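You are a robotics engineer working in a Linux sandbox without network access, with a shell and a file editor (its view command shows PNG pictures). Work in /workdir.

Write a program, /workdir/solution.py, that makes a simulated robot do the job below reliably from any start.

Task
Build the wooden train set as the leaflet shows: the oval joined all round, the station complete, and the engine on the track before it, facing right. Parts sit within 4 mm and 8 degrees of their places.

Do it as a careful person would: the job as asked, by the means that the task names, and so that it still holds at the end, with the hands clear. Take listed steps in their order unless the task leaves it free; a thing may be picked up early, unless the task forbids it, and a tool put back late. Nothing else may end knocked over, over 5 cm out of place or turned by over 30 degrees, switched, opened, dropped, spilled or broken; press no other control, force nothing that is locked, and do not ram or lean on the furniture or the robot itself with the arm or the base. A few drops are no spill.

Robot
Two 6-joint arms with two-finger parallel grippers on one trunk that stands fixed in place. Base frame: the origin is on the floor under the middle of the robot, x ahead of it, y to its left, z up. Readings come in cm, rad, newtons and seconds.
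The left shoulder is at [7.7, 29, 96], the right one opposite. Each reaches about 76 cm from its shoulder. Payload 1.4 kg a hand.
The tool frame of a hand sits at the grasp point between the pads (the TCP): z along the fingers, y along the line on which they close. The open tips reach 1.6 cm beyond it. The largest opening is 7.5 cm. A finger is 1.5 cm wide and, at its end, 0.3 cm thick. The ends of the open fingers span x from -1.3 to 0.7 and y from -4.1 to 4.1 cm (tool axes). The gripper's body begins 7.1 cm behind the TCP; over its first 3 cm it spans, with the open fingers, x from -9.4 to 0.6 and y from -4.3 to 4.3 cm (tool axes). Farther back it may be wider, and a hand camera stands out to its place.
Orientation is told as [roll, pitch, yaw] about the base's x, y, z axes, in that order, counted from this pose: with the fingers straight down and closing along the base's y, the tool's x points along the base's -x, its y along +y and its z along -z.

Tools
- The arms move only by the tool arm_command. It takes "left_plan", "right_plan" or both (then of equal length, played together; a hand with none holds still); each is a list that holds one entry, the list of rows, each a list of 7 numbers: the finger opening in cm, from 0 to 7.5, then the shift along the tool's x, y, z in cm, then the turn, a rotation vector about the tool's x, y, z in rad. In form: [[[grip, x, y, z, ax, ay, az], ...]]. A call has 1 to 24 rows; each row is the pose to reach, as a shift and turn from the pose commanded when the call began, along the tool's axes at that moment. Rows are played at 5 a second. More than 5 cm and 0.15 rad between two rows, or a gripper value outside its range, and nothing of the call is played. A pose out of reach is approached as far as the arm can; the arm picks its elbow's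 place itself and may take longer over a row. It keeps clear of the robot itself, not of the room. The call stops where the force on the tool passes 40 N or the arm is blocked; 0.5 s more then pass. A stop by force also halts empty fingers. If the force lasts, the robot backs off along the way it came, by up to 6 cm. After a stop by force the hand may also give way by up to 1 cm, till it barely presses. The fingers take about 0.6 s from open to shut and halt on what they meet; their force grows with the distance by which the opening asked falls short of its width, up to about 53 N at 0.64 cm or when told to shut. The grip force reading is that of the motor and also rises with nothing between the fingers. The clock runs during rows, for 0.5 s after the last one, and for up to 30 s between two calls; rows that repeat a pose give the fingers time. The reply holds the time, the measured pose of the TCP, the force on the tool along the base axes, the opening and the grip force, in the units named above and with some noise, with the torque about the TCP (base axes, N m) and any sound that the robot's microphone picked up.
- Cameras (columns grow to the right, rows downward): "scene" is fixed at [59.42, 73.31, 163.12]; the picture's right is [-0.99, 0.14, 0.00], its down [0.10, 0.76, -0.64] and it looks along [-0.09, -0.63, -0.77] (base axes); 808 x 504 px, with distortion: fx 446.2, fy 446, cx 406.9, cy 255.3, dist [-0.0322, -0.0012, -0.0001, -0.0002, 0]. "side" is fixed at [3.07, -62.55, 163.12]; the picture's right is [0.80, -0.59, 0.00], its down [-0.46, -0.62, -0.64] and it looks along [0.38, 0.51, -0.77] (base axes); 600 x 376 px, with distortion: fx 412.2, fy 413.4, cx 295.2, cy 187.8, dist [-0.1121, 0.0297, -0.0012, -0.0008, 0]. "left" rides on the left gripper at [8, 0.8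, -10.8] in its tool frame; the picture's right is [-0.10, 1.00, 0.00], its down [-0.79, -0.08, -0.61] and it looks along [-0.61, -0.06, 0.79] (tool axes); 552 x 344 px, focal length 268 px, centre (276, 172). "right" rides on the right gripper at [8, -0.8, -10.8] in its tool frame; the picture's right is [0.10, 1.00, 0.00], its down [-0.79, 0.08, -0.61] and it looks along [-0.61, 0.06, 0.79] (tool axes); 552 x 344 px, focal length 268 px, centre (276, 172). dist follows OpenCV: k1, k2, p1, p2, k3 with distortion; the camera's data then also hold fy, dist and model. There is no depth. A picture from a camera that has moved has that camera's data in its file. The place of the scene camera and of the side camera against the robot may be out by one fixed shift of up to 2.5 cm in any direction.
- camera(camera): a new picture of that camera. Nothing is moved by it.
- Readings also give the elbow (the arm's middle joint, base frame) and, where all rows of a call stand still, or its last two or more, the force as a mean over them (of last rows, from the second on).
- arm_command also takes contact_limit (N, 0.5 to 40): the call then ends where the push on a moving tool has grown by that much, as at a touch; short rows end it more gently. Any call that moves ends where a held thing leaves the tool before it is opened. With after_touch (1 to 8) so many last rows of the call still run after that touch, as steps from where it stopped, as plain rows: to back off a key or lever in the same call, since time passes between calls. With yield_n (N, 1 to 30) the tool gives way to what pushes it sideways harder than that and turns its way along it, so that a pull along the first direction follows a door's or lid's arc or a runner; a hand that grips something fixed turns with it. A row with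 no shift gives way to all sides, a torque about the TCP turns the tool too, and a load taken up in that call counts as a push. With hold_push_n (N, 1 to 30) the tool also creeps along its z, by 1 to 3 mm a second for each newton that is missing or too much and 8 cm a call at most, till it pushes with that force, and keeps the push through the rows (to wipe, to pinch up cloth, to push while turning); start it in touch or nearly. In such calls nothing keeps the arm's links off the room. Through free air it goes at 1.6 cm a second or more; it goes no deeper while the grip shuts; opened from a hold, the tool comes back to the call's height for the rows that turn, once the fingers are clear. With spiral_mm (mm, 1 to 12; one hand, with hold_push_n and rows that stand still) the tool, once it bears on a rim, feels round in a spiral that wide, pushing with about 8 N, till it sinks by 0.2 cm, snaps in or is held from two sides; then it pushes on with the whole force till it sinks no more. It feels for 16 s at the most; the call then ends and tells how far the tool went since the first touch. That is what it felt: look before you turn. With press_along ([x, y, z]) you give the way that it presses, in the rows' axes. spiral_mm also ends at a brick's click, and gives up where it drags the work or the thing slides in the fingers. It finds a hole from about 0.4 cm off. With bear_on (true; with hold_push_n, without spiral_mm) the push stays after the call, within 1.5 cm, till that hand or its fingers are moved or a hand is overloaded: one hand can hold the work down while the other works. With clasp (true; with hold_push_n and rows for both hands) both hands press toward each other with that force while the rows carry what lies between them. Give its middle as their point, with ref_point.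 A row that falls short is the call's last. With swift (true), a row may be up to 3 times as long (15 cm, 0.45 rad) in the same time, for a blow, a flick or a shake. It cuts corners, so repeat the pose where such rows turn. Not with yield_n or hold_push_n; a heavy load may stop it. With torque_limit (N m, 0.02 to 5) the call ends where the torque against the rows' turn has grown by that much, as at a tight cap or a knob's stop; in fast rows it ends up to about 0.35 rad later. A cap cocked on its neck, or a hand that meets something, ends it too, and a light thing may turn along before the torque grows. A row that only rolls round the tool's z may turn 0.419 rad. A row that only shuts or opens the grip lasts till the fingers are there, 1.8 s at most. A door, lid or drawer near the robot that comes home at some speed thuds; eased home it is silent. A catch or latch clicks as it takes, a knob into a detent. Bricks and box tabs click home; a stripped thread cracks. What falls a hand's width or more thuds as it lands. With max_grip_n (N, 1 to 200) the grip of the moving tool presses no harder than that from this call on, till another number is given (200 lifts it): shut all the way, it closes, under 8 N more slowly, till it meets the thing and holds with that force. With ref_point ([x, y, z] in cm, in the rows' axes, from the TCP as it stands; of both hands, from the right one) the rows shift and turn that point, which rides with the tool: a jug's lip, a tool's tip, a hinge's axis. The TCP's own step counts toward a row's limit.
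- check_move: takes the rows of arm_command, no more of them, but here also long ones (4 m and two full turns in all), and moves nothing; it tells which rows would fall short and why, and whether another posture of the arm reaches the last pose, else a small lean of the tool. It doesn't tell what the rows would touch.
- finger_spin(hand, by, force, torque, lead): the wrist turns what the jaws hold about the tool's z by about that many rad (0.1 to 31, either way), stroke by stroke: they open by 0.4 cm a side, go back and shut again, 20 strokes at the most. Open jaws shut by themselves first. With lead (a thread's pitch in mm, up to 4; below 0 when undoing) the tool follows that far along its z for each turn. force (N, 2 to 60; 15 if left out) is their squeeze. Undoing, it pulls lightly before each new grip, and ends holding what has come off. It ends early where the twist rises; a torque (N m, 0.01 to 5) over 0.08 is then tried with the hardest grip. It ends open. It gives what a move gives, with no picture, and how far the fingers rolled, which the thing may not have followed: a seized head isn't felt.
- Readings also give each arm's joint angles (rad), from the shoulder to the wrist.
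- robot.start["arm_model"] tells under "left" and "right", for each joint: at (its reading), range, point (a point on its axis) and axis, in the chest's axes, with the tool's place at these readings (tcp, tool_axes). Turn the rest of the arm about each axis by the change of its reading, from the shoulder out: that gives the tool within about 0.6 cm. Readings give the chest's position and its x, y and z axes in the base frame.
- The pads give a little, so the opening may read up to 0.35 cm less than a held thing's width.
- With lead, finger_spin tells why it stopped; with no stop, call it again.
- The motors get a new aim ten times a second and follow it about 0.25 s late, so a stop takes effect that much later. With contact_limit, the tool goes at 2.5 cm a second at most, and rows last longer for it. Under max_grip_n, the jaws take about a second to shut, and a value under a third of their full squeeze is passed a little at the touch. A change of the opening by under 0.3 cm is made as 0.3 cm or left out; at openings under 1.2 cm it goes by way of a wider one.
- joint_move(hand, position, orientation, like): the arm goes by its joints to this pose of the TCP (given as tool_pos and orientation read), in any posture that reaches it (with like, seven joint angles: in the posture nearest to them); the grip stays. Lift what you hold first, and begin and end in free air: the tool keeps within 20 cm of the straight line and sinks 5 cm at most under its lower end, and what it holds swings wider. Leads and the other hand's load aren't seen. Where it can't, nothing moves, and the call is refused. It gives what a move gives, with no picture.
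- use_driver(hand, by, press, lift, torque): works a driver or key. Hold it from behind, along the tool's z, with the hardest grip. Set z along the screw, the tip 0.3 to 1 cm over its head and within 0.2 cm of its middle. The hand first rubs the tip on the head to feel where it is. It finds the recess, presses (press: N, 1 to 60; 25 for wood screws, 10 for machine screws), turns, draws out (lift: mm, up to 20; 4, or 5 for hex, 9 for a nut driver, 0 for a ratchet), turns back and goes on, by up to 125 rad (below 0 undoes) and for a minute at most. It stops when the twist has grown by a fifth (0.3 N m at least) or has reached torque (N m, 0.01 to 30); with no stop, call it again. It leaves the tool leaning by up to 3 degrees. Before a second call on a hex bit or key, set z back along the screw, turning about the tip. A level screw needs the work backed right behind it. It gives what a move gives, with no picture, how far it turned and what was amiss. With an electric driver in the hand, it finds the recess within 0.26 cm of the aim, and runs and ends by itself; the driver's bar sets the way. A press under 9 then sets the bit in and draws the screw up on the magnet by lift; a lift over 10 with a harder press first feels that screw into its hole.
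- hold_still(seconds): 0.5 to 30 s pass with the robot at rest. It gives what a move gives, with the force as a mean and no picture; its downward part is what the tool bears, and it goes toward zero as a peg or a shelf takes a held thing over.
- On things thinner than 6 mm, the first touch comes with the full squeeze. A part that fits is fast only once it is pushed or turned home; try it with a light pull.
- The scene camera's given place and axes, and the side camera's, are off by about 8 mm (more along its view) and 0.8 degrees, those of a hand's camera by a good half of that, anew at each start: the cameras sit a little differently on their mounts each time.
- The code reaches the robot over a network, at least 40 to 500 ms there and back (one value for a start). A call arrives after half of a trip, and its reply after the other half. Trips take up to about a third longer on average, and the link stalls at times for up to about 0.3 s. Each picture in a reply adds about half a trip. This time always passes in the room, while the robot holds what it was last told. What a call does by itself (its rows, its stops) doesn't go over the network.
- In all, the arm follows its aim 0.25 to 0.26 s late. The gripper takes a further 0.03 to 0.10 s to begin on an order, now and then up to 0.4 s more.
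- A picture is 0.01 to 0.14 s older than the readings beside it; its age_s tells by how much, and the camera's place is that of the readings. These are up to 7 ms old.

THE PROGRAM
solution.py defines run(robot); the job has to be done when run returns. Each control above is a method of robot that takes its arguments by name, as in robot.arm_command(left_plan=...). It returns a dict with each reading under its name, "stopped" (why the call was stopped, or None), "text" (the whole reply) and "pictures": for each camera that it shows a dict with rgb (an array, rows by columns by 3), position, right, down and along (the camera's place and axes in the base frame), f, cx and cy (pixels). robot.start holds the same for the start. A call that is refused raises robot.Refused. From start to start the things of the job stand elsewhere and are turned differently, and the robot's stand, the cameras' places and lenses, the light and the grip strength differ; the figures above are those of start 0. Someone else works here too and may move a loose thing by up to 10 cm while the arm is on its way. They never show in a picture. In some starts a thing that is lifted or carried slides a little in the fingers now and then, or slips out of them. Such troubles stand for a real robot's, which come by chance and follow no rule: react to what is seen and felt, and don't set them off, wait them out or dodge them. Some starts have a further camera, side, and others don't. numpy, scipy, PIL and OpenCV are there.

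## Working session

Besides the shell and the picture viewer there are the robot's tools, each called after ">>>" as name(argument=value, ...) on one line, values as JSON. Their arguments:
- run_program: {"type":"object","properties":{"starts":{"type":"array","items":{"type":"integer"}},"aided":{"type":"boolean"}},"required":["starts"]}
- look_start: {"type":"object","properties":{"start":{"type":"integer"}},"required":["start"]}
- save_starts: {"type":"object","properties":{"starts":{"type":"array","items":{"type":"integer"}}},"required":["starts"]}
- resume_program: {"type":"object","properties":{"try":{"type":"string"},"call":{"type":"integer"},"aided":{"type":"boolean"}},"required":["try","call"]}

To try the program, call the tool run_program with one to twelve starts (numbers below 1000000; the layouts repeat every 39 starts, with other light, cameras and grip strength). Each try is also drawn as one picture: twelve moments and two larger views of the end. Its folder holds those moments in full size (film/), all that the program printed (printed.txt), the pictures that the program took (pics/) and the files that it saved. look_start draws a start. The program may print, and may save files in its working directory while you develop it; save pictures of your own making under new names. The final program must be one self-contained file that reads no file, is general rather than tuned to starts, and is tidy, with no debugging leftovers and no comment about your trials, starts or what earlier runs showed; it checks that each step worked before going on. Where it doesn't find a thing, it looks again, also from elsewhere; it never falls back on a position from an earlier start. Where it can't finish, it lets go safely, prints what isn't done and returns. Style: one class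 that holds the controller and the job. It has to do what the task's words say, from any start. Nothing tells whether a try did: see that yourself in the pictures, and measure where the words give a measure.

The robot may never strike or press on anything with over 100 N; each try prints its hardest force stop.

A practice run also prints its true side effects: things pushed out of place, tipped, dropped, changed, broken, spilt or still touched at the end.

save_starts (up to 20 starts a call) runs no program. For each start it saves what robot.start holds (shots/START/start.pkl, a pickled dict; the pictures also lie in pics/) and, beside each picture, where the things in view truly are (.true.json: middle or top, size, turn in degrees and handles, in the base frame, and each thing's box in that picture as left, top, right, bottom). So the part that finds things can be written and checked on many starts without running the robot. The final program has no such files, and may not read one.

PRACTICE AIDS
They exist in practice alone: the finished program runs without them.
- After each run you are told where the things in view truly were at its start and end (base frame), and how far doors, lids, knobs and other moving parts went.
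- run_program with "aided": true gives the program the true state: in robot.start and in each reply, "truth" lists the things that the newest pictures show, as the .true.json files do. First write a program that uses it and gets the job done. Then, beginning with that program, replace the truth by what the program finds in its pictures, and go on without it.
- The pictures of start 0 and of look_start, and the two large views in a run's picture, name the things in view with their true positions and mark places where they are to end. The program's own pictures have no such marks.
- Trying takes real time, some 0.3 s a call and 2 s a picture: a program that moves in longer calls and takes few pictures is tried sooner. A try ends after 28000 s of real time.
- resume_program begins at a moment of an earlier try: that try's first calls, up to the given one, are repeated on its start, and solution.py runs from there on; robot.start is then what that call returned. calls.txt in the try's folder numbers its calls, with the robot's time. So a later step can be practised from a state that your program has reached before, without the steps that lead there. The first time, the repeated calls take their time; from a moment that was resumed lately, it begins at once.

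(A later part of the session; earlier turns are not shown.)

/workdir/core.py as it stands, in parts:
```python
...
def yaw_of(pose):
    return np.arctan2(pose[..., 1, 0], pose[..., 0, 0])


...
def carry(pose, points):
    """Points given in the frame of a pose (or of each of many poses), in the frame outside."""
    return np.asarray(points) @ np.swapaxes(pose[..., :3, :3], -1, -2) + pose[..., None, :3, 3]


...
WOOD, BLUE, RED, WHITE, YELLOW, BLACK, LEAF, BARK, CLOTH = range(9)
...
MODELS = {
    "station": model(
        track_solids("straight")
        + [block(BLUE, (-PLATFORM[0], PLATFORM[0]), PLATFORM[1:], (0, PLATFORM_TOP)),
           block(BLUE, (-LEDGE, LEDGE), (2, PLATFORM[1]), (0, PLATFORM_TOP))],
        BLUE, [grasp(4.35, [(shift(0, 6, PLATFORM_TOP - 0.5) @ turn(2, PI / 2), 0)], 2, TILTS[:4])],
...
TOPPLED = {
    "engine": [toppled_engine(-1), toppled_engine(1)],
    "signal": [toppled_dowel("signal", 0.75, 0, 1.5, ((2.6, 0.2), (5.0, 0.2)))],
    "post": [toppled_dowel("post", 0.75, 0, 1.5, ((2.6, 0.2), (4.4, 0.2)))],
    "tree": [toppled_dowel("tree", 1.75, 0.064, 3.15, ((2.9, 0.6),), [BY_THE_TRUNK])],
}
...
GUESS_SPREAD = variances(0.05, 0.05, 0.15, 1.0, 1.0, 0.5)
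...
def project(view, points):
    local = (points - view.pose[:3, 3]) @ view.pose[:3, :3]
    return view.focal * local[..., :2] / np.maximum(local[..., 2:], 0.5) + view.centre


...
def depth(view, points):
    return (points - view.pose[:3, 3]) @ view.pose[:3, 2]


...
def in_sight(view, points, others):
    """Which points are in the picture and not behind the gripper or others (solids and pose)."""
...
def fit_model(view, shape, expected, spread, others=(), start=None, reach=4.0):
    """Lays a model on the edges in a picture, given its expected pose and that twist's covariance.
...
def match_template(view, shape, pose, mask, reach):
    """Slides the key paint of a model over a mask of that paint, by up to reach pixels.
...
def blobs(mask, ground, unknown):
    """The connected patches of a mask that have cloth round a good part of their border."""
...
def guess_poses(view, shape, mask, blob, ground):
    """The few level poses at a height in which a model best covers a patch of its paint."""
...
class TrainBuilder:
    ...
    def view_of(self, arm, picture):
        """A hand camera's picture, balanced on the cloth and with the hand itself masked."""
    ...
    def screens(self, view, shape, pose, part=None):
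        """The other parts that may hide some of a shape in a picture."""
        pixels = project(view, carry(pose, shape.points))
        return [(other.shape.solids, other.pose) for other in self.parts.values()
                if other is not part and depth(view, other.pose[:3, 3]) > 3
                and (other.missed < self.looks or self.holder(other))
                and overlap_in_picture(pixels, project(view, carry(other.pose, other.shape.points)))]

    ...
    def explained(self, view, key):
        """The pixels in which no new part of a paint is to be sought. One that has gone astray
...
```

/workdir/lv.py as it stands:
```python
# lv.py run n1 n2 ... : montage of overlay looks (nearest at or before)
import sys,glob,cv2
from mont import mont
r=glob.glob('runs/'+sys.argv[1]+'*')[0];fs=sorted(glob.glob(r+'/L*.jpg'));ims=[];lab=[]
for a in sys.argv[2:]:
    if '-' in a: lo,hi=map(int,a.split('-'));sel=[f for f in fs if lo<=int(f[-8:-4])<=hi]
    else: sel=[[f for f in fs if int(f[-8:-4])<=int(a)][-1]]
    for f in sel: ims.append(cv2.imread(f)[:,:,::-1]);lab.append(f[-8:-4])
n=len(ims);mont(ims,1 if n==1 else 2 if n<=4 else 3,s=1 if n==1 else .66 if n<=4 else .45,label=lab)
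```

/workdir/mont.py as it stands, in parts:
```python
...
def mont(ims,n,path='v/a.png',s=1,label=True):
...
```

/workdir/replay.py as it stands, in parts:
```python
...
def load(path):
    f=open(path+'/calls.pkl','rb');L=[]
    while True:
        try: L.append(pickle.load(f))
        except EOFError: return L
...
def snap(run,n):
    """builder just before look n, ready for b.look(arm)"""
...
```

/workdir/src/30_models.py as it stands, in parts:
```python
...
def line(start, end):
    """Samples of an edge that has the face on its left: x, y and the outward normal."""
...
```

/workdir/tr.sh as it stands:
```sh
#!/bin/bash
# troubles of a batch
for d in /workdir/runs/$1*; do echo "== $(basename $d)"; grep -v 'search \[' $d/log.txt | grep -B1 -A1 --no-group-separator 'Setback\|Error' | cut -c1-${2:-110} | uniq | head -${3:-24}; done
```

>>> run_program(starts=[31,32,33,34,35,36,37,38])

```text
start 31: the program ran to its end; ended at 922 s after 584 calls; force stops 0; side effects: none; picture: runs/038_start31/film.png
truly, at the start (base frame, cm): toy station middle [26.4, 4.4, 74.9], turned -81.0 degrees; curved track middle [57.1, -16.3, 74.6], turned 26.0 degrees; curved track middle [39.1, -22.5, 74.6], turned -10.0 degrees; curved track middle [34.5, -12.8, 74.6], turned -92.0 degrees; curved track middle [23.1, -17.3, 74.6], turned -97.0 degrees; straight track middle [25.8, -31.6, 74.6], turned 8.0 degrees; curved track middle [46.3, 38.9, 74.6], turned -159.0 degrees; curved track middle [35.7, 37.3, 74.6], turned -98.0 degrees; curved track middle [27.5, 40.2, 74.6], turned 80.0 degrees; curved track middle [19.4, 41.0, 74.6], turned -78.0 degrees; toy engine middle [20.6, 54.5, 76.6], turned 125.0 degrees; roof post middle [51.6, -27.4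, 77.0], turned 101.0 degrees; roof post middle [47.8, 6.7, 77.0], turned 150.0 degrees; toy signal middle [41.6, -33.8, 77.5], turned -91.0 degrees; toy tree middle [27.8, 50.9, 77.3], turned 38.0 degrees; toy tree middle [45.8, -10.6, 77.3], turned -157.0 degrees
truly, at the end (base frame, cm): toy station middle [30.7, -5.6, 74.9], turned -89.0 degrees; curved track middle [45.2, -16.1, 74.6], turned 68.0 degrees; curved track middle [27.4, -17.0, 74.6], turned -66.0 degrees; curved track middle [40.3, -21.6, 74.6], turned 23.0 degrees; curved track middle [33.0, -22.0, 74.6], turned -21.0 degrees; straight track middle [46.1, -4.5, 74.6], turned 90.0 degrees; curved track middle [39.1, 10.8, 74.6], turned 158.0 degrees; curved track middle [44.8, 6.0, 74.6], turned 114.0 degrees; curved track middle [31.7, 10.5, 74.6], turned -157.0 degrees; curved track middle [26.7, 4.9, 74.6], turned -112.0 degrees; toy engine middle [25.9, -5.6, 77.6], turned -90.0 degrees; roof post middle [31.9, -2.7, 77.5], turned -76.0 degrees; toy signal middle [30.0, -13.2, 78.0], turned -89.0 degrees; toy tree middle [35.9, 2.0, 77.8], turned -73.0 degrees; toy tree middle [35.9, -13.0, 77.8], turned -58.0 degrees; station roof middle [32.0, -5.6, 81.0], turned -90.0 degrees
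3 retries;  [583 t=922] END sta 0.0/0.0/0, cur 2.0/-0.0/1, cur 1.6/0.0/0, cur 1.1/-0.0/0, cur 1.0/0.1/0, str 1.1/0.0/0, cur 2.2/0.0/0, cur 0.8/0.1/0, cur 0.2/0.1/0, cur 0.6/0.1/0, eng 1.2/-0.0/0, sig 0.7/-0.1/0, tre 1.0/-0.1/0, tre 0.2/0.1/0, pos 0.3/0.0/0, pos 0.1/-0.0/0, roo 1.0/0.2/1

start 32: the program ran to its end; ended at 735 s after 499 calls; force stops 0; side effects: none; picture: runs/038_start32/film.png
truly, at the start (base frame, cm): toy station middle [39.4, 0.6, 74.9], turned -56.0 degrees; curved track middle [55.3, -21.8, 74.6], turned -30.0 degrees; curved track middle [44.5, -18.0, 74.6], turned 108.0 degrees; curved track middle [33.6, -21.9, 74.6], turned -126.0 degrees; curved track middle [22.3, -23.1, 74.6], turned -104.0 degrees; straight track middle [33.0, -47.4, 74.6], turned -121.0 degrees; curved track middle [50.2, 32.9, 74.6], turned -31.0 degrees; curved track middle [41.4, 20.5, 74.6], turned 49.0 degrees; curved track middle [32.6, 38.2, 74.6], turned -81.0 degrees; curved track middle [28.4, 21.1, 74.6], turned -113.0 degrees; toy engine middle [22.7, 47.3, 76.6], turned -16.0 degrees; roof post middle [56.8, -6.3, 77.0], turned 161.0 degrees; roof post middle [21.5, -11.2, 77.0], turned 18.0 degrees; toy signal middle [49.6, -37.3, 77.5], turned -117.0 degrees; toy tree middle [52.5, 22.4, 77.3], turned -140.0 degrees; toy tree middle [44.7, -45.4, 77.3], turned -173.0 degrees
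truly, at the end (base frame, cm): toy station middle [30.7, -5.6, 74.9], turned -89.0 degrees; curved track middle [45.4, -15.9, 74.6], turned 68.0 degrees; curved track middle [33.0, -21.9, 74.6], turned -22.0 degrees; curved track middle [27.3, -17.1, 74.6], turned -67.0 degrees; curved track middle [40.4, -21.6, 74.6], turned 24.0 degrees; straight track middle [46.0, -4.5, 74.6], turned 91.0 degrees; curved track middle [26.6, 4.9, 74.6], turned -111.0 degrees; curved track middle [31.6, 10.5, 74.6], turned -157.0 degrees; curved track middle [44.6, 6.0, 74.6], turned 113.0 degrees; curved track middle [39.0, 11.0, 74.6], turned 158.0 degrees; toy engine middle [25.9, -5.7, 77.6], turned -90.0 degrees; roof post middle [31.9, -8.6, 77.5], turned -163.0 degrees; roof post middle [31.9, -2.6, 77.5], turned 0.0 degrees; toy signal middle [30.0, -13.2, 78.0], turned -89.0 degrees; toy tree middle [36.1, -12.9, 77.8], turned 137.0 degrees; toy tree middle [35.8, 2.0, 77.8], turned 117.0 degrees
0 retries;  [499 t=735] END sta 0.0/0.0/0, cur 0.4/0.1/0, cur 0.4/0.0/0, cur 0.8/0.1/0, cur 0.5/0.0/1, str 0.3/0.0/0, cur 1.0/0.0/0, cur 1.1/0.1/0, cur 0.6/0.1/0, cur 0.5/0.1/0, eng 0.5/0.2/1, sig 0.4/0.1/0, tre 1.0/-0.2/0, tre 0.4/-0.0/0, pos 0.2/0.0/0, pos 0.4/0.0/0, roo 1.2/0.3/0

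start 33: the program ran to its end; ended at 729 s after 546 calls; force stops 0; side effects: none; picture: runs/038_start33/film.png
truly, at the start (base frame, cm): toy station middle [42.0, 5.7, 74.9], turned -88.0 degrees; curved track middle [60.2, -25.4, 74.6], turned 15.0 degrees; curved track middle [49.7, -19.1, 74.6], turned 89.0 degrees; curved track middle [40.6, -17.7, 74.6], turned -76.0 degrees; curved track middle [30.9, -10.9, 74.6], turned -82.0 degrees; straight track middle [31.6, -35.3, 74.6], turned -2.0 degrees; curved track middle [64.3, 37.6, 74.6], turned -81.0 degrees; curved track middle [48.1, 24.7, 74.6], turned 91.0 degrees; curved track middle [36.0, 28.6, 74.6], turned 99.0 degrees; curved track middle [28.0, 27.7, 74.6], turned -83.0 degrees; toy engine middle [36.1, 45.2, 76.6], turned -83.0 degrees; roof post middle [51.7, -47.7, 77.0], turned 105.0 degrees; roof post middle [55.9, -1.5, 77.0], turned -126.0 degrees; toy signal middle [47.5, -30.4, 77.5], turned -70.0 degrees; toy tree middle [55.3, 24.2, 77.3], turned -73.0 degrees; toy tree middle [48.1, -39.2, 77.3], turned -130.0 degrees
truly, at the end (base frame, cm): toy station middle [32.2, -3.8, 74.9], turned -90.0 degrees; curved track middle [46.6, -14.4, 74.6], turned 67.0 degrees; curved track middle [28.5, -15.2, 74.6], turned -67.0 degrees; curved track middle [34.0, -20.2, 74.6], turned -23.0 degrees; curved track middle [41.4, -20.0, 74.6], turned 22.0 degrees; straight track middle [47.4, -2.9, 74.6], turned 90.0 degrees; curved track middle [28.2, 6.8, 74.6], turned -112.0 degrees; curved track middle [33.3, 12.2, 74.6], turned -158.0 degrees; curved track middle [46.3, 7.5, 74.6], turned 112.0 degrees; curved track middle [40.7, 12.6, 74.6], turned 157.0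 degrees; toy engine middle [27.4, -3.8, 77.5], turned -90.0 degrees; roof post middle [33.4, -0.8, 77.5], turned 4.0 degrees; roof post middle [33.3, -6.9, 77.5], turned -176.0 degrees; toy signal middle [31.3, -11.3, 78.0], turned -89.0 degrees; toy tree middle [37.3, -11.4, 77.8], turned -156.0 degrees; toy tree middle [37.4, 3.6, 77.8], turned 151.0 degrees
2 retries;  [546 t=729] END sta 0.0/0.0/0, cur 0.7/0.2/1, cur 0.4/0.1/0, cur 0.3/0.0/0, cur 0.7/0.2/0, str 1.4/0.1/1, cur 1.4/0.8/1, cur 1.0/0.0/0, cur 0.3/0.1/0, cur 1.0/0.2/0, eng 1.2/0.1/0, sig 0.3/-0.0/0, tre 0.7/-0.1/0, tre 0.4/-0.2/0, pos 0.6/0.0/0, pos 0.2/-0.0/0, roo 0.1/0.1/0

start 34: the program ran to its end; ended at 810 s after 634 calls; force stops 0; side effects: none; picture: runs/038_start34/film.png
truly, at the start (base frame, cm): toy station middle [40.5, 4.2, 74.9], turned -82.0 degrees; curved track middle [61.6, -9.4, 74.6], turned 32.0 degrees; curved track middle [61.1, -20.9, 74.6], turned 83.0 degrees; curved track middle [48.6, -17.5, 74.6], turned -102.0 degrees; curved track middle [39.6, -23.6, 74.6], turned -67.0 degrees; straight track middle [40.1, -48.2, 74.6], turned 143.0 degrees; curved track middle [62.6, 29.7, 74.6], turned -17.0 degrees; curved track middle [51.5, 41.5, 74.6], turned -68.0 degrees; curved track middle [48.1, 26.3, 74.6], turned -36.0 degrees; curved track middle [38.3, 26.1, 74.6], turned -93.0 degrees; toy engine middle [41.9, 38.5, 76.6], turned -92.0 degrees; roof post middle [69.5, -44.6, 77.0], turned -127.0 degrees; roof post middle [63.2, -30.5, 77.0], turned -133.0 degrees; toy signal middle [72.5, -26.8, 77.5], turned -109.0 degrees; toy tree middle [67.5, 41.0, 77.3], turned -114.0 degrees; toy tree middle [51.7, -32.1, 77.3], turned -129.0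 degrees
truly, at the end (base frame, cm): toy station middle [34.7, 6.4, 74.9], turned -88.0 degrees; curved track middle [30.4, 16.8, 74.6], turned -111.0 degrees; curved track middle [35.4, 22.5, 74.6], turned -156.0 degrees; curved track middle [44.5, -9.5, 74.6], turned 25.0 degrees; curved track middle [37.1, -10.0, 74.6], turned -21.0 degrees; straight track middle [50.0, 7.6, 74.6], turned 91.0 degrees; curved track middle [42.8, 23.0, 74.6], turned 159.0 degrees; curved track middle [49.4, -3.8, 74.6], turned 69.0 degrees; curved track middle [48.6, 18.1, 74.6], turned 115.0 degrees; curved track middle [31.4, -5.1, 74.6], turned -66.0 degrees; toy engine middle [29.8, 6.1, 77.6], turned -88.0 degrees; roof post middle [35.9, 3.4, 77.5], turned 69.0 degrees; roof post middle [35.8, 9.3, 77.5], turned -44.0 degrees; toy signal middle [34.1, -1.2, 78.0], turned -88.0 degrees; toy tree middle [40.1, -0.9, 77.8], turned -3.0 degrees; toy tree middle [39.7, 14.0, 77.8], turned -67.0 degrees
1 retries;  [634 t=810] END sta 0.0/0.0/0, cur 0.4/0.1/0, cur 0.7/0.1/0, cur 0.9/-0.1/0, cur 0.2/-0.1/0, str 0.4/-0.1/1, cur 1.6/-0.1/1, cur 0.8/-0.1/0, cur 0.8/-0.0/0, cur 0.6/0.1/0, eng 1.5/0.2/0, sig 0.1/-0.1/1, tre 0.8/-0.1/0, tre 0.8/-0.0/0, pos 0.3/0.0/0, pos 0.4/0.0/0, roo 1.3/0.1/0

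start 35: the program ran to its end; ended at 1159 s after 565 calls; force stops 0; side effects: none; picture: runs/038_start35/film.png
truly, at the start (base frame, cm): toy station middle [37.2, 0.9, 74.9], turned 10.0 degrees; curved track middle [55.9, -25.1, 74.6], turned 87.0 degrees; curved track middle [44.6, -23.0, 74.6], turned 121.0 degrees; curved track middle [33.9, -23.5, 74.6], turned -100.0 degrees; curved track middle [24.1, -14.9, 74.6], turned -113.0 degrees; straight track middle [23.4, -46.6, 74.6], turned -99.0 degrees; curved track middle [54.0, 30.5, 74.6], turned -118.0 degrees; curved track middle [49.5, 18.1, 74.6], turned 154.0 degrees; curved track middle [42.0, 28.2, 74.6], turned 17.0 degrees; curved track middle [26.4, 19.9, 74.6], turned -91.0 degrees; toy engine middle [24.6, 42.9, 76.6], turned 15.0 degrees; roof post middle [45.0, -14.2, 77.0], turned -33.0 degrees; roof post middle [54.8, -13.5, 77.0], turned -52.0 degrees; toy signal middle [46.0, -38.3, 77.5], turned -121.0 degrees; toy tree middle [32.4, 20.5, 77.3], turned -110.0 degrees; toy tree middle [68.0, -29.7, 77.3], turned 172.0 degrees
truly, at the end (base frame, cm): toy station middle [37.2, 0.9, 74.9], turned 10.0 degrees; curved track middle [55.9, -25.1, 74.6], turned 87.0 degrees; curved track middle [44.6, -23.0, 74.6], turned 121.0 degrees; curved track middle [33.9, -23.5, 74.6], turned -100.0 degrees; curved track middle [24.1, -14.9, 74.6], turned -113.0 degrees; straight track middle [23.4, -46.6, 74.6], turned -99.0 degrees; curved track middle [54.0, 30.5, 74.6], turned -118.0 degrees; curved track middle [49.5, 18.1, 74.6], turned 154.0 degrees; curved track middle [42.0, 28.2, 74.6], turned 17.0 degrees; curved track middle [26.4, 19.9, 74.6],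 turned -91.0 degrees; toy engine middle [24.6, 42.9, 76.6], turned 15.0 degrees; roof post middle [45.0, -14.2, 77.0], turned -33.0 degrees; roof post middle [54.8, -13.5, 77.0], turned -52.0 degrees; toy signal middle [46.0, -38.3, 77.5], turned -121.0 degrees; toy tree middle [32.4, 20.5, 77.3], turned -110.0 degrees; toy tree middle [68.0, -29.7, 77.3], turned 172.0 degrees
8 retries;  [565 t=1159] END STATION, CURVE, CURVE, CURVE, CURVE, STRAIGHT, CURVE, CURVE, CURVE, CURVE, ENGINE, SIGNAL, TREE, TREE, POST, POST, ROOF

start 36: the program ran to its end; ended at 916 s after 611 calls; force stops 0; side effects: none; picture: runs/038_start36/film.png
truly, at the start (base frame, cm): toy station middle [35.6, 8.4, 74.9], turned -73.0 degrees; curved track middle [47.4, -8.0, 74.6], turned -22.0 degrees; curved track middle [38.8, -28.0, 74.6], turned 157.0 degrees; curved track middle [33.6, -11.7, 74.6], turned 87.0 degrees; curved track middle [23.5, -13.6, 74.6], turned -83.0 degrees; straight track middle [21.6, -31.1, 74.6], turned -83.0 degrees; curved track middle [51.6, 28.6, 74.6], turned 84.0 degrees; curved track middle [35.3, 28.2, 74.6], turned -156.0 degrees; curved track middle [38.7, 43.0, 74.6], turned 14.0 degrees; curved track middle [23.2, 38.2, 74.6], turned -88.0 degrees; toy engine middle [36.7, 53.4, 76.6], turned 151.0 degrees; roof post middle [57.0, -25.5, 77.0], turned -14.0 degrees; roof post middle [39.1, -34.7, 77.0], turned -35.0 degrees; toy signal middle [55.8, -14.1, 77.5], turned -71.0 degrees; toy tree middle [49.3, 60.3, 77.3], turned 18.0 degrees; toy tree middle [42.7, -19.4, 77.3], turned 79.0 degrees
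truly, at the end (base frame, cm): toy station middle [30.8, 6.5, 74.9], turned -89.0 degrees; curved track middle [40.4, -9.3, 74.6], turned 24.0 degrees; curved track middle [26.8, 17.0, 74.6], turned -111.0 degrees; curved track middle [27.4, -4.8, 74.6], turned -66.0 degrees; curved track middle [31.7, 22.6, 74.6], turned -156.0 degrees; straight track middle [46.1, 7.7, 74.6], turned 91.0 degrees; curved track middle [45.4, -3.7, 74.6], turned 68.0 degrees; curved track middle [44.8, 18.2, 74.6], turned 114.0 degrees; curved track middle [33.0, -9.8, 74.6], turned -22.0 degrees; curved track middle [39.1, 23.2, 74.6], turned 158.0 degrees; toy engine middle [26.0, 6.3, 77.6], turned -89.0 degrees; roof post middle [32.0, 3.5, 77.5], turned 69.0 degrees; roof post middle [31.9, 9.5, 77.5], turned -117.0 degrees; toy signal middle [30.1, -1.0, 78.0], turned -89.0 degrees; toy tree middle [36.1, -0.8, 77.8], turned -109.0 degrees; toy tree middle [35.9, 14.1, 77.8], turned 96.0 degrees
3 retries;  [611 t=916] END sta 0.0/0.0/0, cur 0.2/0.1/1, cur 0.7/0.0/0, cur 0.7/0.1/1, cur 0.8/-0.0/1, str 0.8/-0.1/0, cur 1.5/-0.1/0, cur 1.7/-0.1/0, cur 0.6/-0.1/0, cur 1.0/0.0/0, eng 1.2/0.2/0, sig 0.7/0.1/0, tre 0.0/0.0/0, tre 0.3/0.1/0, pos 0.6/0.0/0, pos 0.1/0.0/0, roo 1.5/0.3/0

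start 37: the program ran to its end; ended at 685 s after 554 calls; force stops 0; side effects: none; picture: runs/038_start37/film.png
truly, at the start (base frame, cm): toy station middle [42.1, 14.6, 74.9], turned -39.0 degrees; curved track middle [59.5, -10.3, 74.6], turned 5.0 degrees; curved track middle [49.6, -9.0, 74.6], turned 91.0 degrees; curved track middle [42.6, -18.9, 74.6], turned -86.0 degrees; curved track middle [37.6, -5.6, 74.6], turned -85.0 degrees; straight track middle [38.9, -30.8, 74.6], turned 11.0 degrees; curved track middle [67.4, 34.1, 74.6], turned 155.0 degrees; curved track middle [55.9, 37.4, 74.6], turned -96.0 degrees; curved track middle [45.7, 37.6, 74.6], turned 84.0 degrees; curved track middle [31.8, 32.3, 74.6], turned -86.0 degrees; toy engine middle [30.9, 54.6, 76.6], turned 82.0 degrees; roof post middle [43.3, -10.4, 77.0], turned -55.0 degrees; roof post middle [61.8, -2.6, 77.0], turned -179.0 degrees; toy signal middle [49.9, -24.4, 77.5], turned -57.0 degrees; toy tree middle [39.3, 49.9, 77.3], turned -122.0 degrees; toy tree middle [52.5, -35.6, 77.3], turned -8.0 degrees
truly, at the end (base frame, cm): toy station middle [35.5, -3.3, 74.9], turned -89.0 degrees; curved track middle [37.7, -19.6, 74.6], turned -21.0 degrees; curved track middle [32.2, -14.7, 74.6], turned -67.0 degrees; curved track middle [50.1, -13.5, 74.6], turned 69.0 degrees; curved track middle [45.2, -19.2, 74.6], turned 24.0 degrees; straight track middle [50.8, -2.0, 74.6], turned 91.0 degrees; curved track middle [31.2, 7.2, 74.6], turned -110.0 degrees; curved track middle [36.1, 12.8, 74.6], turned -158.0 degrees; curved track middle [43.7, 13.4, 74.6], turned 159.0 degrees; curved track middle [49.3, 8.5, 74.6], turned 114.0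 degrees; toy engine middle [30.7, -3.3, 77.6], turned -89.0 degrees; roof post middle [36.7, -0.2, 77.5], turned -170.0 degrees; roof post middle [36.8, -6.2, 77.5], turned 1.0 degrees; toy signal middle [34.9, -10.7, 78.0], turned -89.0 degrees; toy tree middle [40.5, 4.4, 77.8], turned 30.0 degrees; toy tree middle [40.8, -10.6, 77.8], turned 56.0 degrees
0 retries;  [554 t=685] END sta 0.0/0.0/0, cur 0.6/0.1/1, cur 1.3/0.1/0, cur 1.1/0.1/0, cur 0.3/-0.0/0, str 1.1/-0.1/0, cur 1.1/-0.1/0, cur 1.0/-0.1/0, cur 1.0/-0.1/1, cur 1.2/-0.0/1, eng 1.1/0.1/1, sig 0.6/-0.1/0, tre 0.4/-0.1/0, tre 0.3/0.0/0, pos 0.5/0.0/0, pos 0.5/0.0/0, roo 1.5/0.1/1

start 38: the program ran to its end; ended at 631 s after 484 calls; force stops 0; side effects: none; picture: runs/038_start38/film.png
truly, at the start (base frame, cm): toy station middle [40.2, 1.7, 74.9], turned -7.0 degrees; curved track middle [53.6, -24.3, 74.6], turned 101.0 degrees; curved track middle [45.0, -23.9, 74.6], turned 93.0 degrees; curved track middle [37.5, -23.6, 74.6], turned -87.0 degrees; curved track middle [28.3, -23.0, 74.6], turned -76.0 degrees; straight track middle [41.5, -34.8, 74.6], turned -6.0 degrees; curved track middle [57.3, 25.7, 74.6], turned -70.0 degrees; curved track middle [58.0, 12.5, 74.6], turned -166.0 degrees; curved track middle [41.6, 18.8, 74.6], turned -112.0 degrees; curved track middle [33.0, 25.2, 74.6], turned -92.0 degrees; toy engine middle [38.0, 44.0, 76.6], turned 26.0 degrees; roof post middle [30.9, -12.4, 77.0], turned 24.0 degrees; roof post middle [67.8, -34.9, 77.0], turned -57.0 degrees; toy signal middle [61.2, -23.7, 77.5], turned -110.0 degrees; toy tree middle [40.6, 52.6, 77.3], turned -2.0 degrees; toy tree middle [26.0, -35.2, 77.3], turned 136.0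 degrees
truly, at the end (base frame, cm): toy station middle [30.0, -7.1, 74.9], turned -89.0 degrees; curved track middle [44.6, -17.5, 74.6], turned 69.0 degrees; curved track middle [39.7, -23.1, 74.6], turned 23.0 degrees; curved track middle [32.2, -23.5, 74.6], turned -22.0 degrees; curved track middle [26.6, -18.6, 74.6], turned -67.0 degrees; straight track middle [45.3, -6.0, 74.6], turned 91.0 degrees; curved track middle [30.8, 9.0, 74.6], turned -157.0 degrees; curved track middle [25.9, 3.5, 74.6], turned -111.0 degrees; curved track middle [43.9, 4.5, 74.6], turned 114.0 degrees; curved track middle [38.3, 9.5, 74.6], turned 158.0 degrees; toy engine middle [25.2, -7.2, 77.6], turned -89.0 degrees; roof post middle [31.1, -4.1, 77.5], turned 83.0 degrees; roof post middle [31.2, -10.1, 77.5], turned 64.0 degrees; toy signal middle [29.3, -14.6, 78.0], turned -89.0 degrees; toy tree middle [35.1, 0.5, 77.8], turned -68.0 degrees; toy tree middle [35.3, -14.6, 77.8], turned 155.0 degrees
1 retries;  [484 t=631] END sta 0.0/0.0/0, cur 1.4/0.1/0, cur 0.8/-0.0/1, cur 1.3/-0.1/1, cur 0.9/-0.1/0, str 0.2/-0.1/0, cur 0.6/-0.0/0, cur 0.8/-0.1/0, cur 0.9/0.0/0, cur 1.2/0.3/1, eng 0.9/-0.0/0, sig 1.0/-0.1/0, tre 0.2/-0.1/0, tre 1.0/-0.1/0, pos 0.7/-0.0/0, pos 0.1/-0.0/0, roo 0.5/-0.0/0
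```

```bash
cd /workdir; ./tr.sh 038 120 14; python3 lv.py 038_start35 5 7 9 11 13 15 18 20 22
```

```text
== 038_start31
[232 t=363] travel hits 2.21
Setback: the left arm was stopped: stopped in row 1 (left hand): the held thing left the tool; the commanded pose is now
[238 t=376] lost post [42.58 16.3   0.  ]
[326 t=506] step 9 curve [19.39 41.13] 8.5 False 0.5
Setback: the left arm was stopped: None
Setback: it found no way there; nothing moved
[333 t=518] step 9 curve [19.4  41.14] 10.25 False 0.5
== 038_start32
== 038_start33
[81 t=123] step 1 curve [ 37.39 -52.87] 1.13 True 0.0
Setback: the curve is not where it was expected
[89 t=135] doubt 1 [ 45.52 -55.03   0.6 ]
  [326] lifted curve l d=[-0.4  2.   1. ] rot=[ 0.4 -1.   4.1] q=0.66 w=3.94
Setback: the left arm was stopped: stopped in row 10 (left hand): the held thing left the tool; the commanded pose is no
[329 t=428] lost curve [54.15 35.15  0.  ]
== 038_start34
[300 t=378] step 8 curve [ 60.4  -21.75] 5.35 False 0.0
Setback: the curve is not where it was expected
[308 t=392] doubt 8 [ 50.49 -19.39   0.6 ]
== 038_start35
[33 t=56] travel hits 7.46
Setback: the station is not to be found
[335 t=684] travel hits 3.46
Setback: the station is not to be found
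[454 t=933] travel hits 5.46
Setback: the station is not to be found
Not in place: station, curve, curve, curve, curve, straight, curve, curve, curve, curve, engine, signal, tree, tree, pos
== 038_start36
  [39] lifted station l d=[ 0.1 -0.  -0.7] rot=[ 0.  -0.4  0.1] q=0.98 w=4.29
Setback: the left arm was stopped: stopped in row 5 (left hand): the held thing left the tool; the commanded pose is now
[42 t=77] lost station [26.    6.04  0.  ]
  [225] peck straight r d=[ 1.  -0.5 11.1] rot=[-0.3  0.1 -0.8] q=0.99 w=3.91
Setback: the straight does not go into its seat
[228 t=334] step 5 straight [46.93  5.13] 4.02 False 0.0
[432 t=638] step 11 signal [ 55.67 -15.17] 3.22 True 0.0
Setback: the fingers do not get round the signal
[444 t=660] step 11 signal [ 55.66 -15.17] 3.66 False 0.0
== 038_start37
== 038_start38
[62 t=92] step 1 curve [ 29.2  -21.65] 1.29 True 0.0
Setback: the tree is in the way of the curve
[67 t=98] step 1 curve [ 29.2  -21.67] 1.88 True 0.0
```

View /workdir/v/a.png

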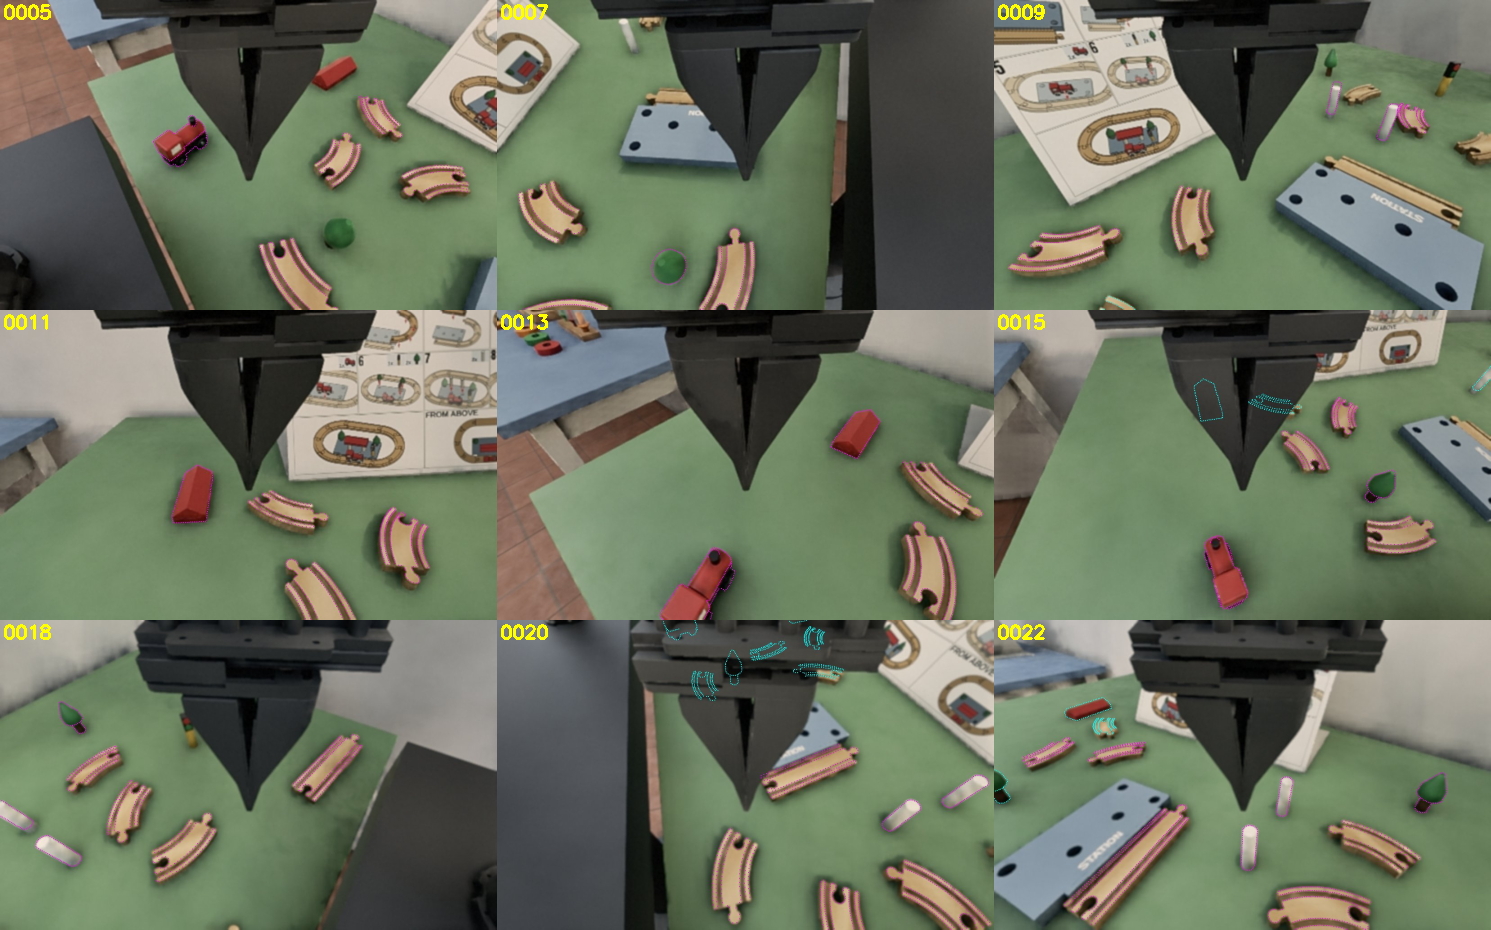

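```bash
cd /workdir && cat > t43.py <<'E'
# why is a part not identified: t43 RUN n key
from replay import *
import core
np.set_printoptions(precision=2,suppress=True,linewidth=170)
ims=[]
for n in sys.argv[3:]:
    b,arm,pic=snap(sys.argv[1],int(n));key=eval(sys.argv[2]);v=b.view_of(arm,pic);b.looks+=1
    known=b.explained(v,key);mask=((v.labels==key)&~known).astype('u1');mask=cv2.morphologyEx(mask,cv2.MORPH_OPEN,np.ones((2,2),np.uint8),anchor=(0,0))
    ground=(v.labels==CLOTH)|known^b.explained(v,None)
    pal=np.array([[220,180,120],[60,90,255],[255,0,0],[255,255,255],[255,255,0],[0,0,0],[0,120,0],[90,50,0],[120,200,120],[128,128,128]],'u1')
    ims+=[pic['rgb'][::-1,::-1],pal[v.labels][::-1,::-1]]
    for blob in blobs(mask,ground,known):
        print(n,'blob',blob.centre,blob.area,blob.size)
        shapes=[(k,s) for k,s in MODELS.items()]+[(k,s) for k in TOPPLED for s in TOPPLED[k]]
        for kind,shape in shapes:
            if shape.key!=key: continue
            for pose in guess_poses(v,shape,(v.labels==key)&~known,blob,0):
                fit,others=Record(pose=pose),b.screens(v,shape,pose)
                for reach in (8,5,3): fit=fit and fit_model(v,shape,pose,GUESS_SPREAD,others,fit.pose,reach)
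                if fit: print('  ',kind,hasattr(shape,'upright'),pose[:2,3],np.degrees(yaw_of(pose)).round(),'q %.2f sight %.2f m %d sur %.1f ov %.2f'%(fit.quality,fit.sight,fit.matches,fit.surprise,match_template(v,shape,fit.pose,(v.labels==key)&~known,0)[0]))
from mont import mont
mont(ims,4 if len(ims)>4 else 2,s=.7 if len(ims)>4 else 1)
E
python3 t43.py 038_start35 BLUE 7 9 15 22; grep -n 'search' runs/038_start35/log.txt | head -5
```

```text
22 blob [461.88  88.31] 11648 195
   station False [36.15 -3.67] 15.0 q 0.39 sight 0.79 m 299 sur 2.1 ov 0.74
   station False [33.26 11.31] 180.0 q 0.04 sight 0.65 m 12 sur 2.4 ov 0.66
1:[33 t=56] search ['station'] [68.85 65.31  1.5 ]
3:[36 t=65] search ['station'] [59.79 65.14  1.5 ]
4:[38 t=67] search ['station'] [51.1  65.46  1.5 ]
5:[40 t=71] search ['station'] [ 70.22 -33.93   1.5 ]
6:[43 t=78] search ['station'] [ 28. -54.   0.]
```

View /workdir/v/a.png

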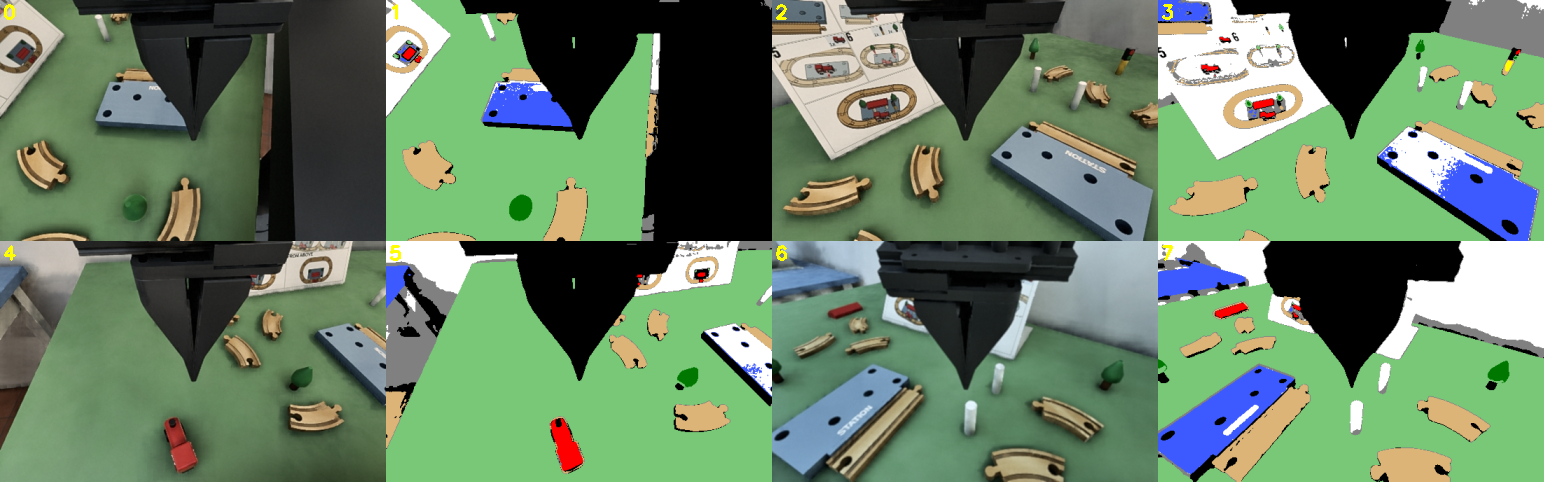

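```bash
cd /workdir && cat > t44.py <<'E'
from replay import *
out={}
for r in sorted(glob.glob('runs/0*')):
    if os.path.exists(r+'/off') or not glob.glob(r+'/K*.pkl'): continue
    Ks=sorted(glob.glob(r+'/K*.pkl'))
    for i in list(range(2,14))+list(range(14,len(Ks)-1,9)):
        try: b,arm,pic=snap(r[5:],int(Ks[i][-8:-4]));v=b.view_of(arm,pic)
        except Exception as e: continue
        for p in b.parts.values():
            if p.sightings<2 or hasattr(p.shape,'upright'): continue
            if p.kind=='station': pts=np.array(list(product((-8,-5.2,-1,1,5.2),(8,10.5),[1.8])))
            elif p.kind=='post': pts=np.array([(0,0,2.5),(0,0,4),(0,0,5.5)])
            else: continue
            P=carry(p.pose,pts);ok=in_sight(v,P,b.screens(v,p.shape,p.pose,p))&(depth(v,P)<45)
            if not ok.any(): continue
            px=np.rint(project(v,P[ok])).astype(int);c=v.colour[px[:,1],px[:,0]]+6
            out.setdefault((r[5:],arm.name,p.kind),[]).append(np.c_[np.log(c[:,0]/c[:,1]),np.log(c[:,2]/c[:,1]),c[:,1],np.full(len(c),i)])
pickle.dump({k:np.vstack(x) for k,x in out.items()},open('col2.pkl','wb'))
E
time python3 t44.py; cat > t45.py <<'E'
import pickle,numpy as np,cv2
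D=pickle.load(open('col2.pkl','rb'));im=np.full((700,1400,3),255,'u1')
for k,x in D.items():
    col=(200,60,0) if k[2]=='station' else (0,0,255)
    for w,c,g,i in x:
        if g>70:
            cv2.circle(im,(int(350+w*1000),int(350-c*1000)),1,col,-1);cv2.circle(im,(int(1050+(c-w)*800),int(690-g*2.2)),1,col,-1)
for t in np.arange(-.3,.31,.1):
    cv2.line(im,(int(350+t*1000),0),(int(350+t*1000),700),(200,200,200));cv2.line(im,(0,int(350-t*1000)),(700,int(350-t*1000)),(200,200,200));cv2.line(im,(int(1050+t*800),0),(int(1050+t*800),700),(200,200,200))
cv2.line(im,(350,0),(350,700),0);cv2.line(im,(0,350),(700,350),0);cv2.line(im,(1050,0),(1050,700),0)
cv2.imwrite('v/a.png',im);print(len(D))
E
python3 t45.py
```

```text
105
real	0m25.398s
user	0m18.921s
sys	0m3.140s
```

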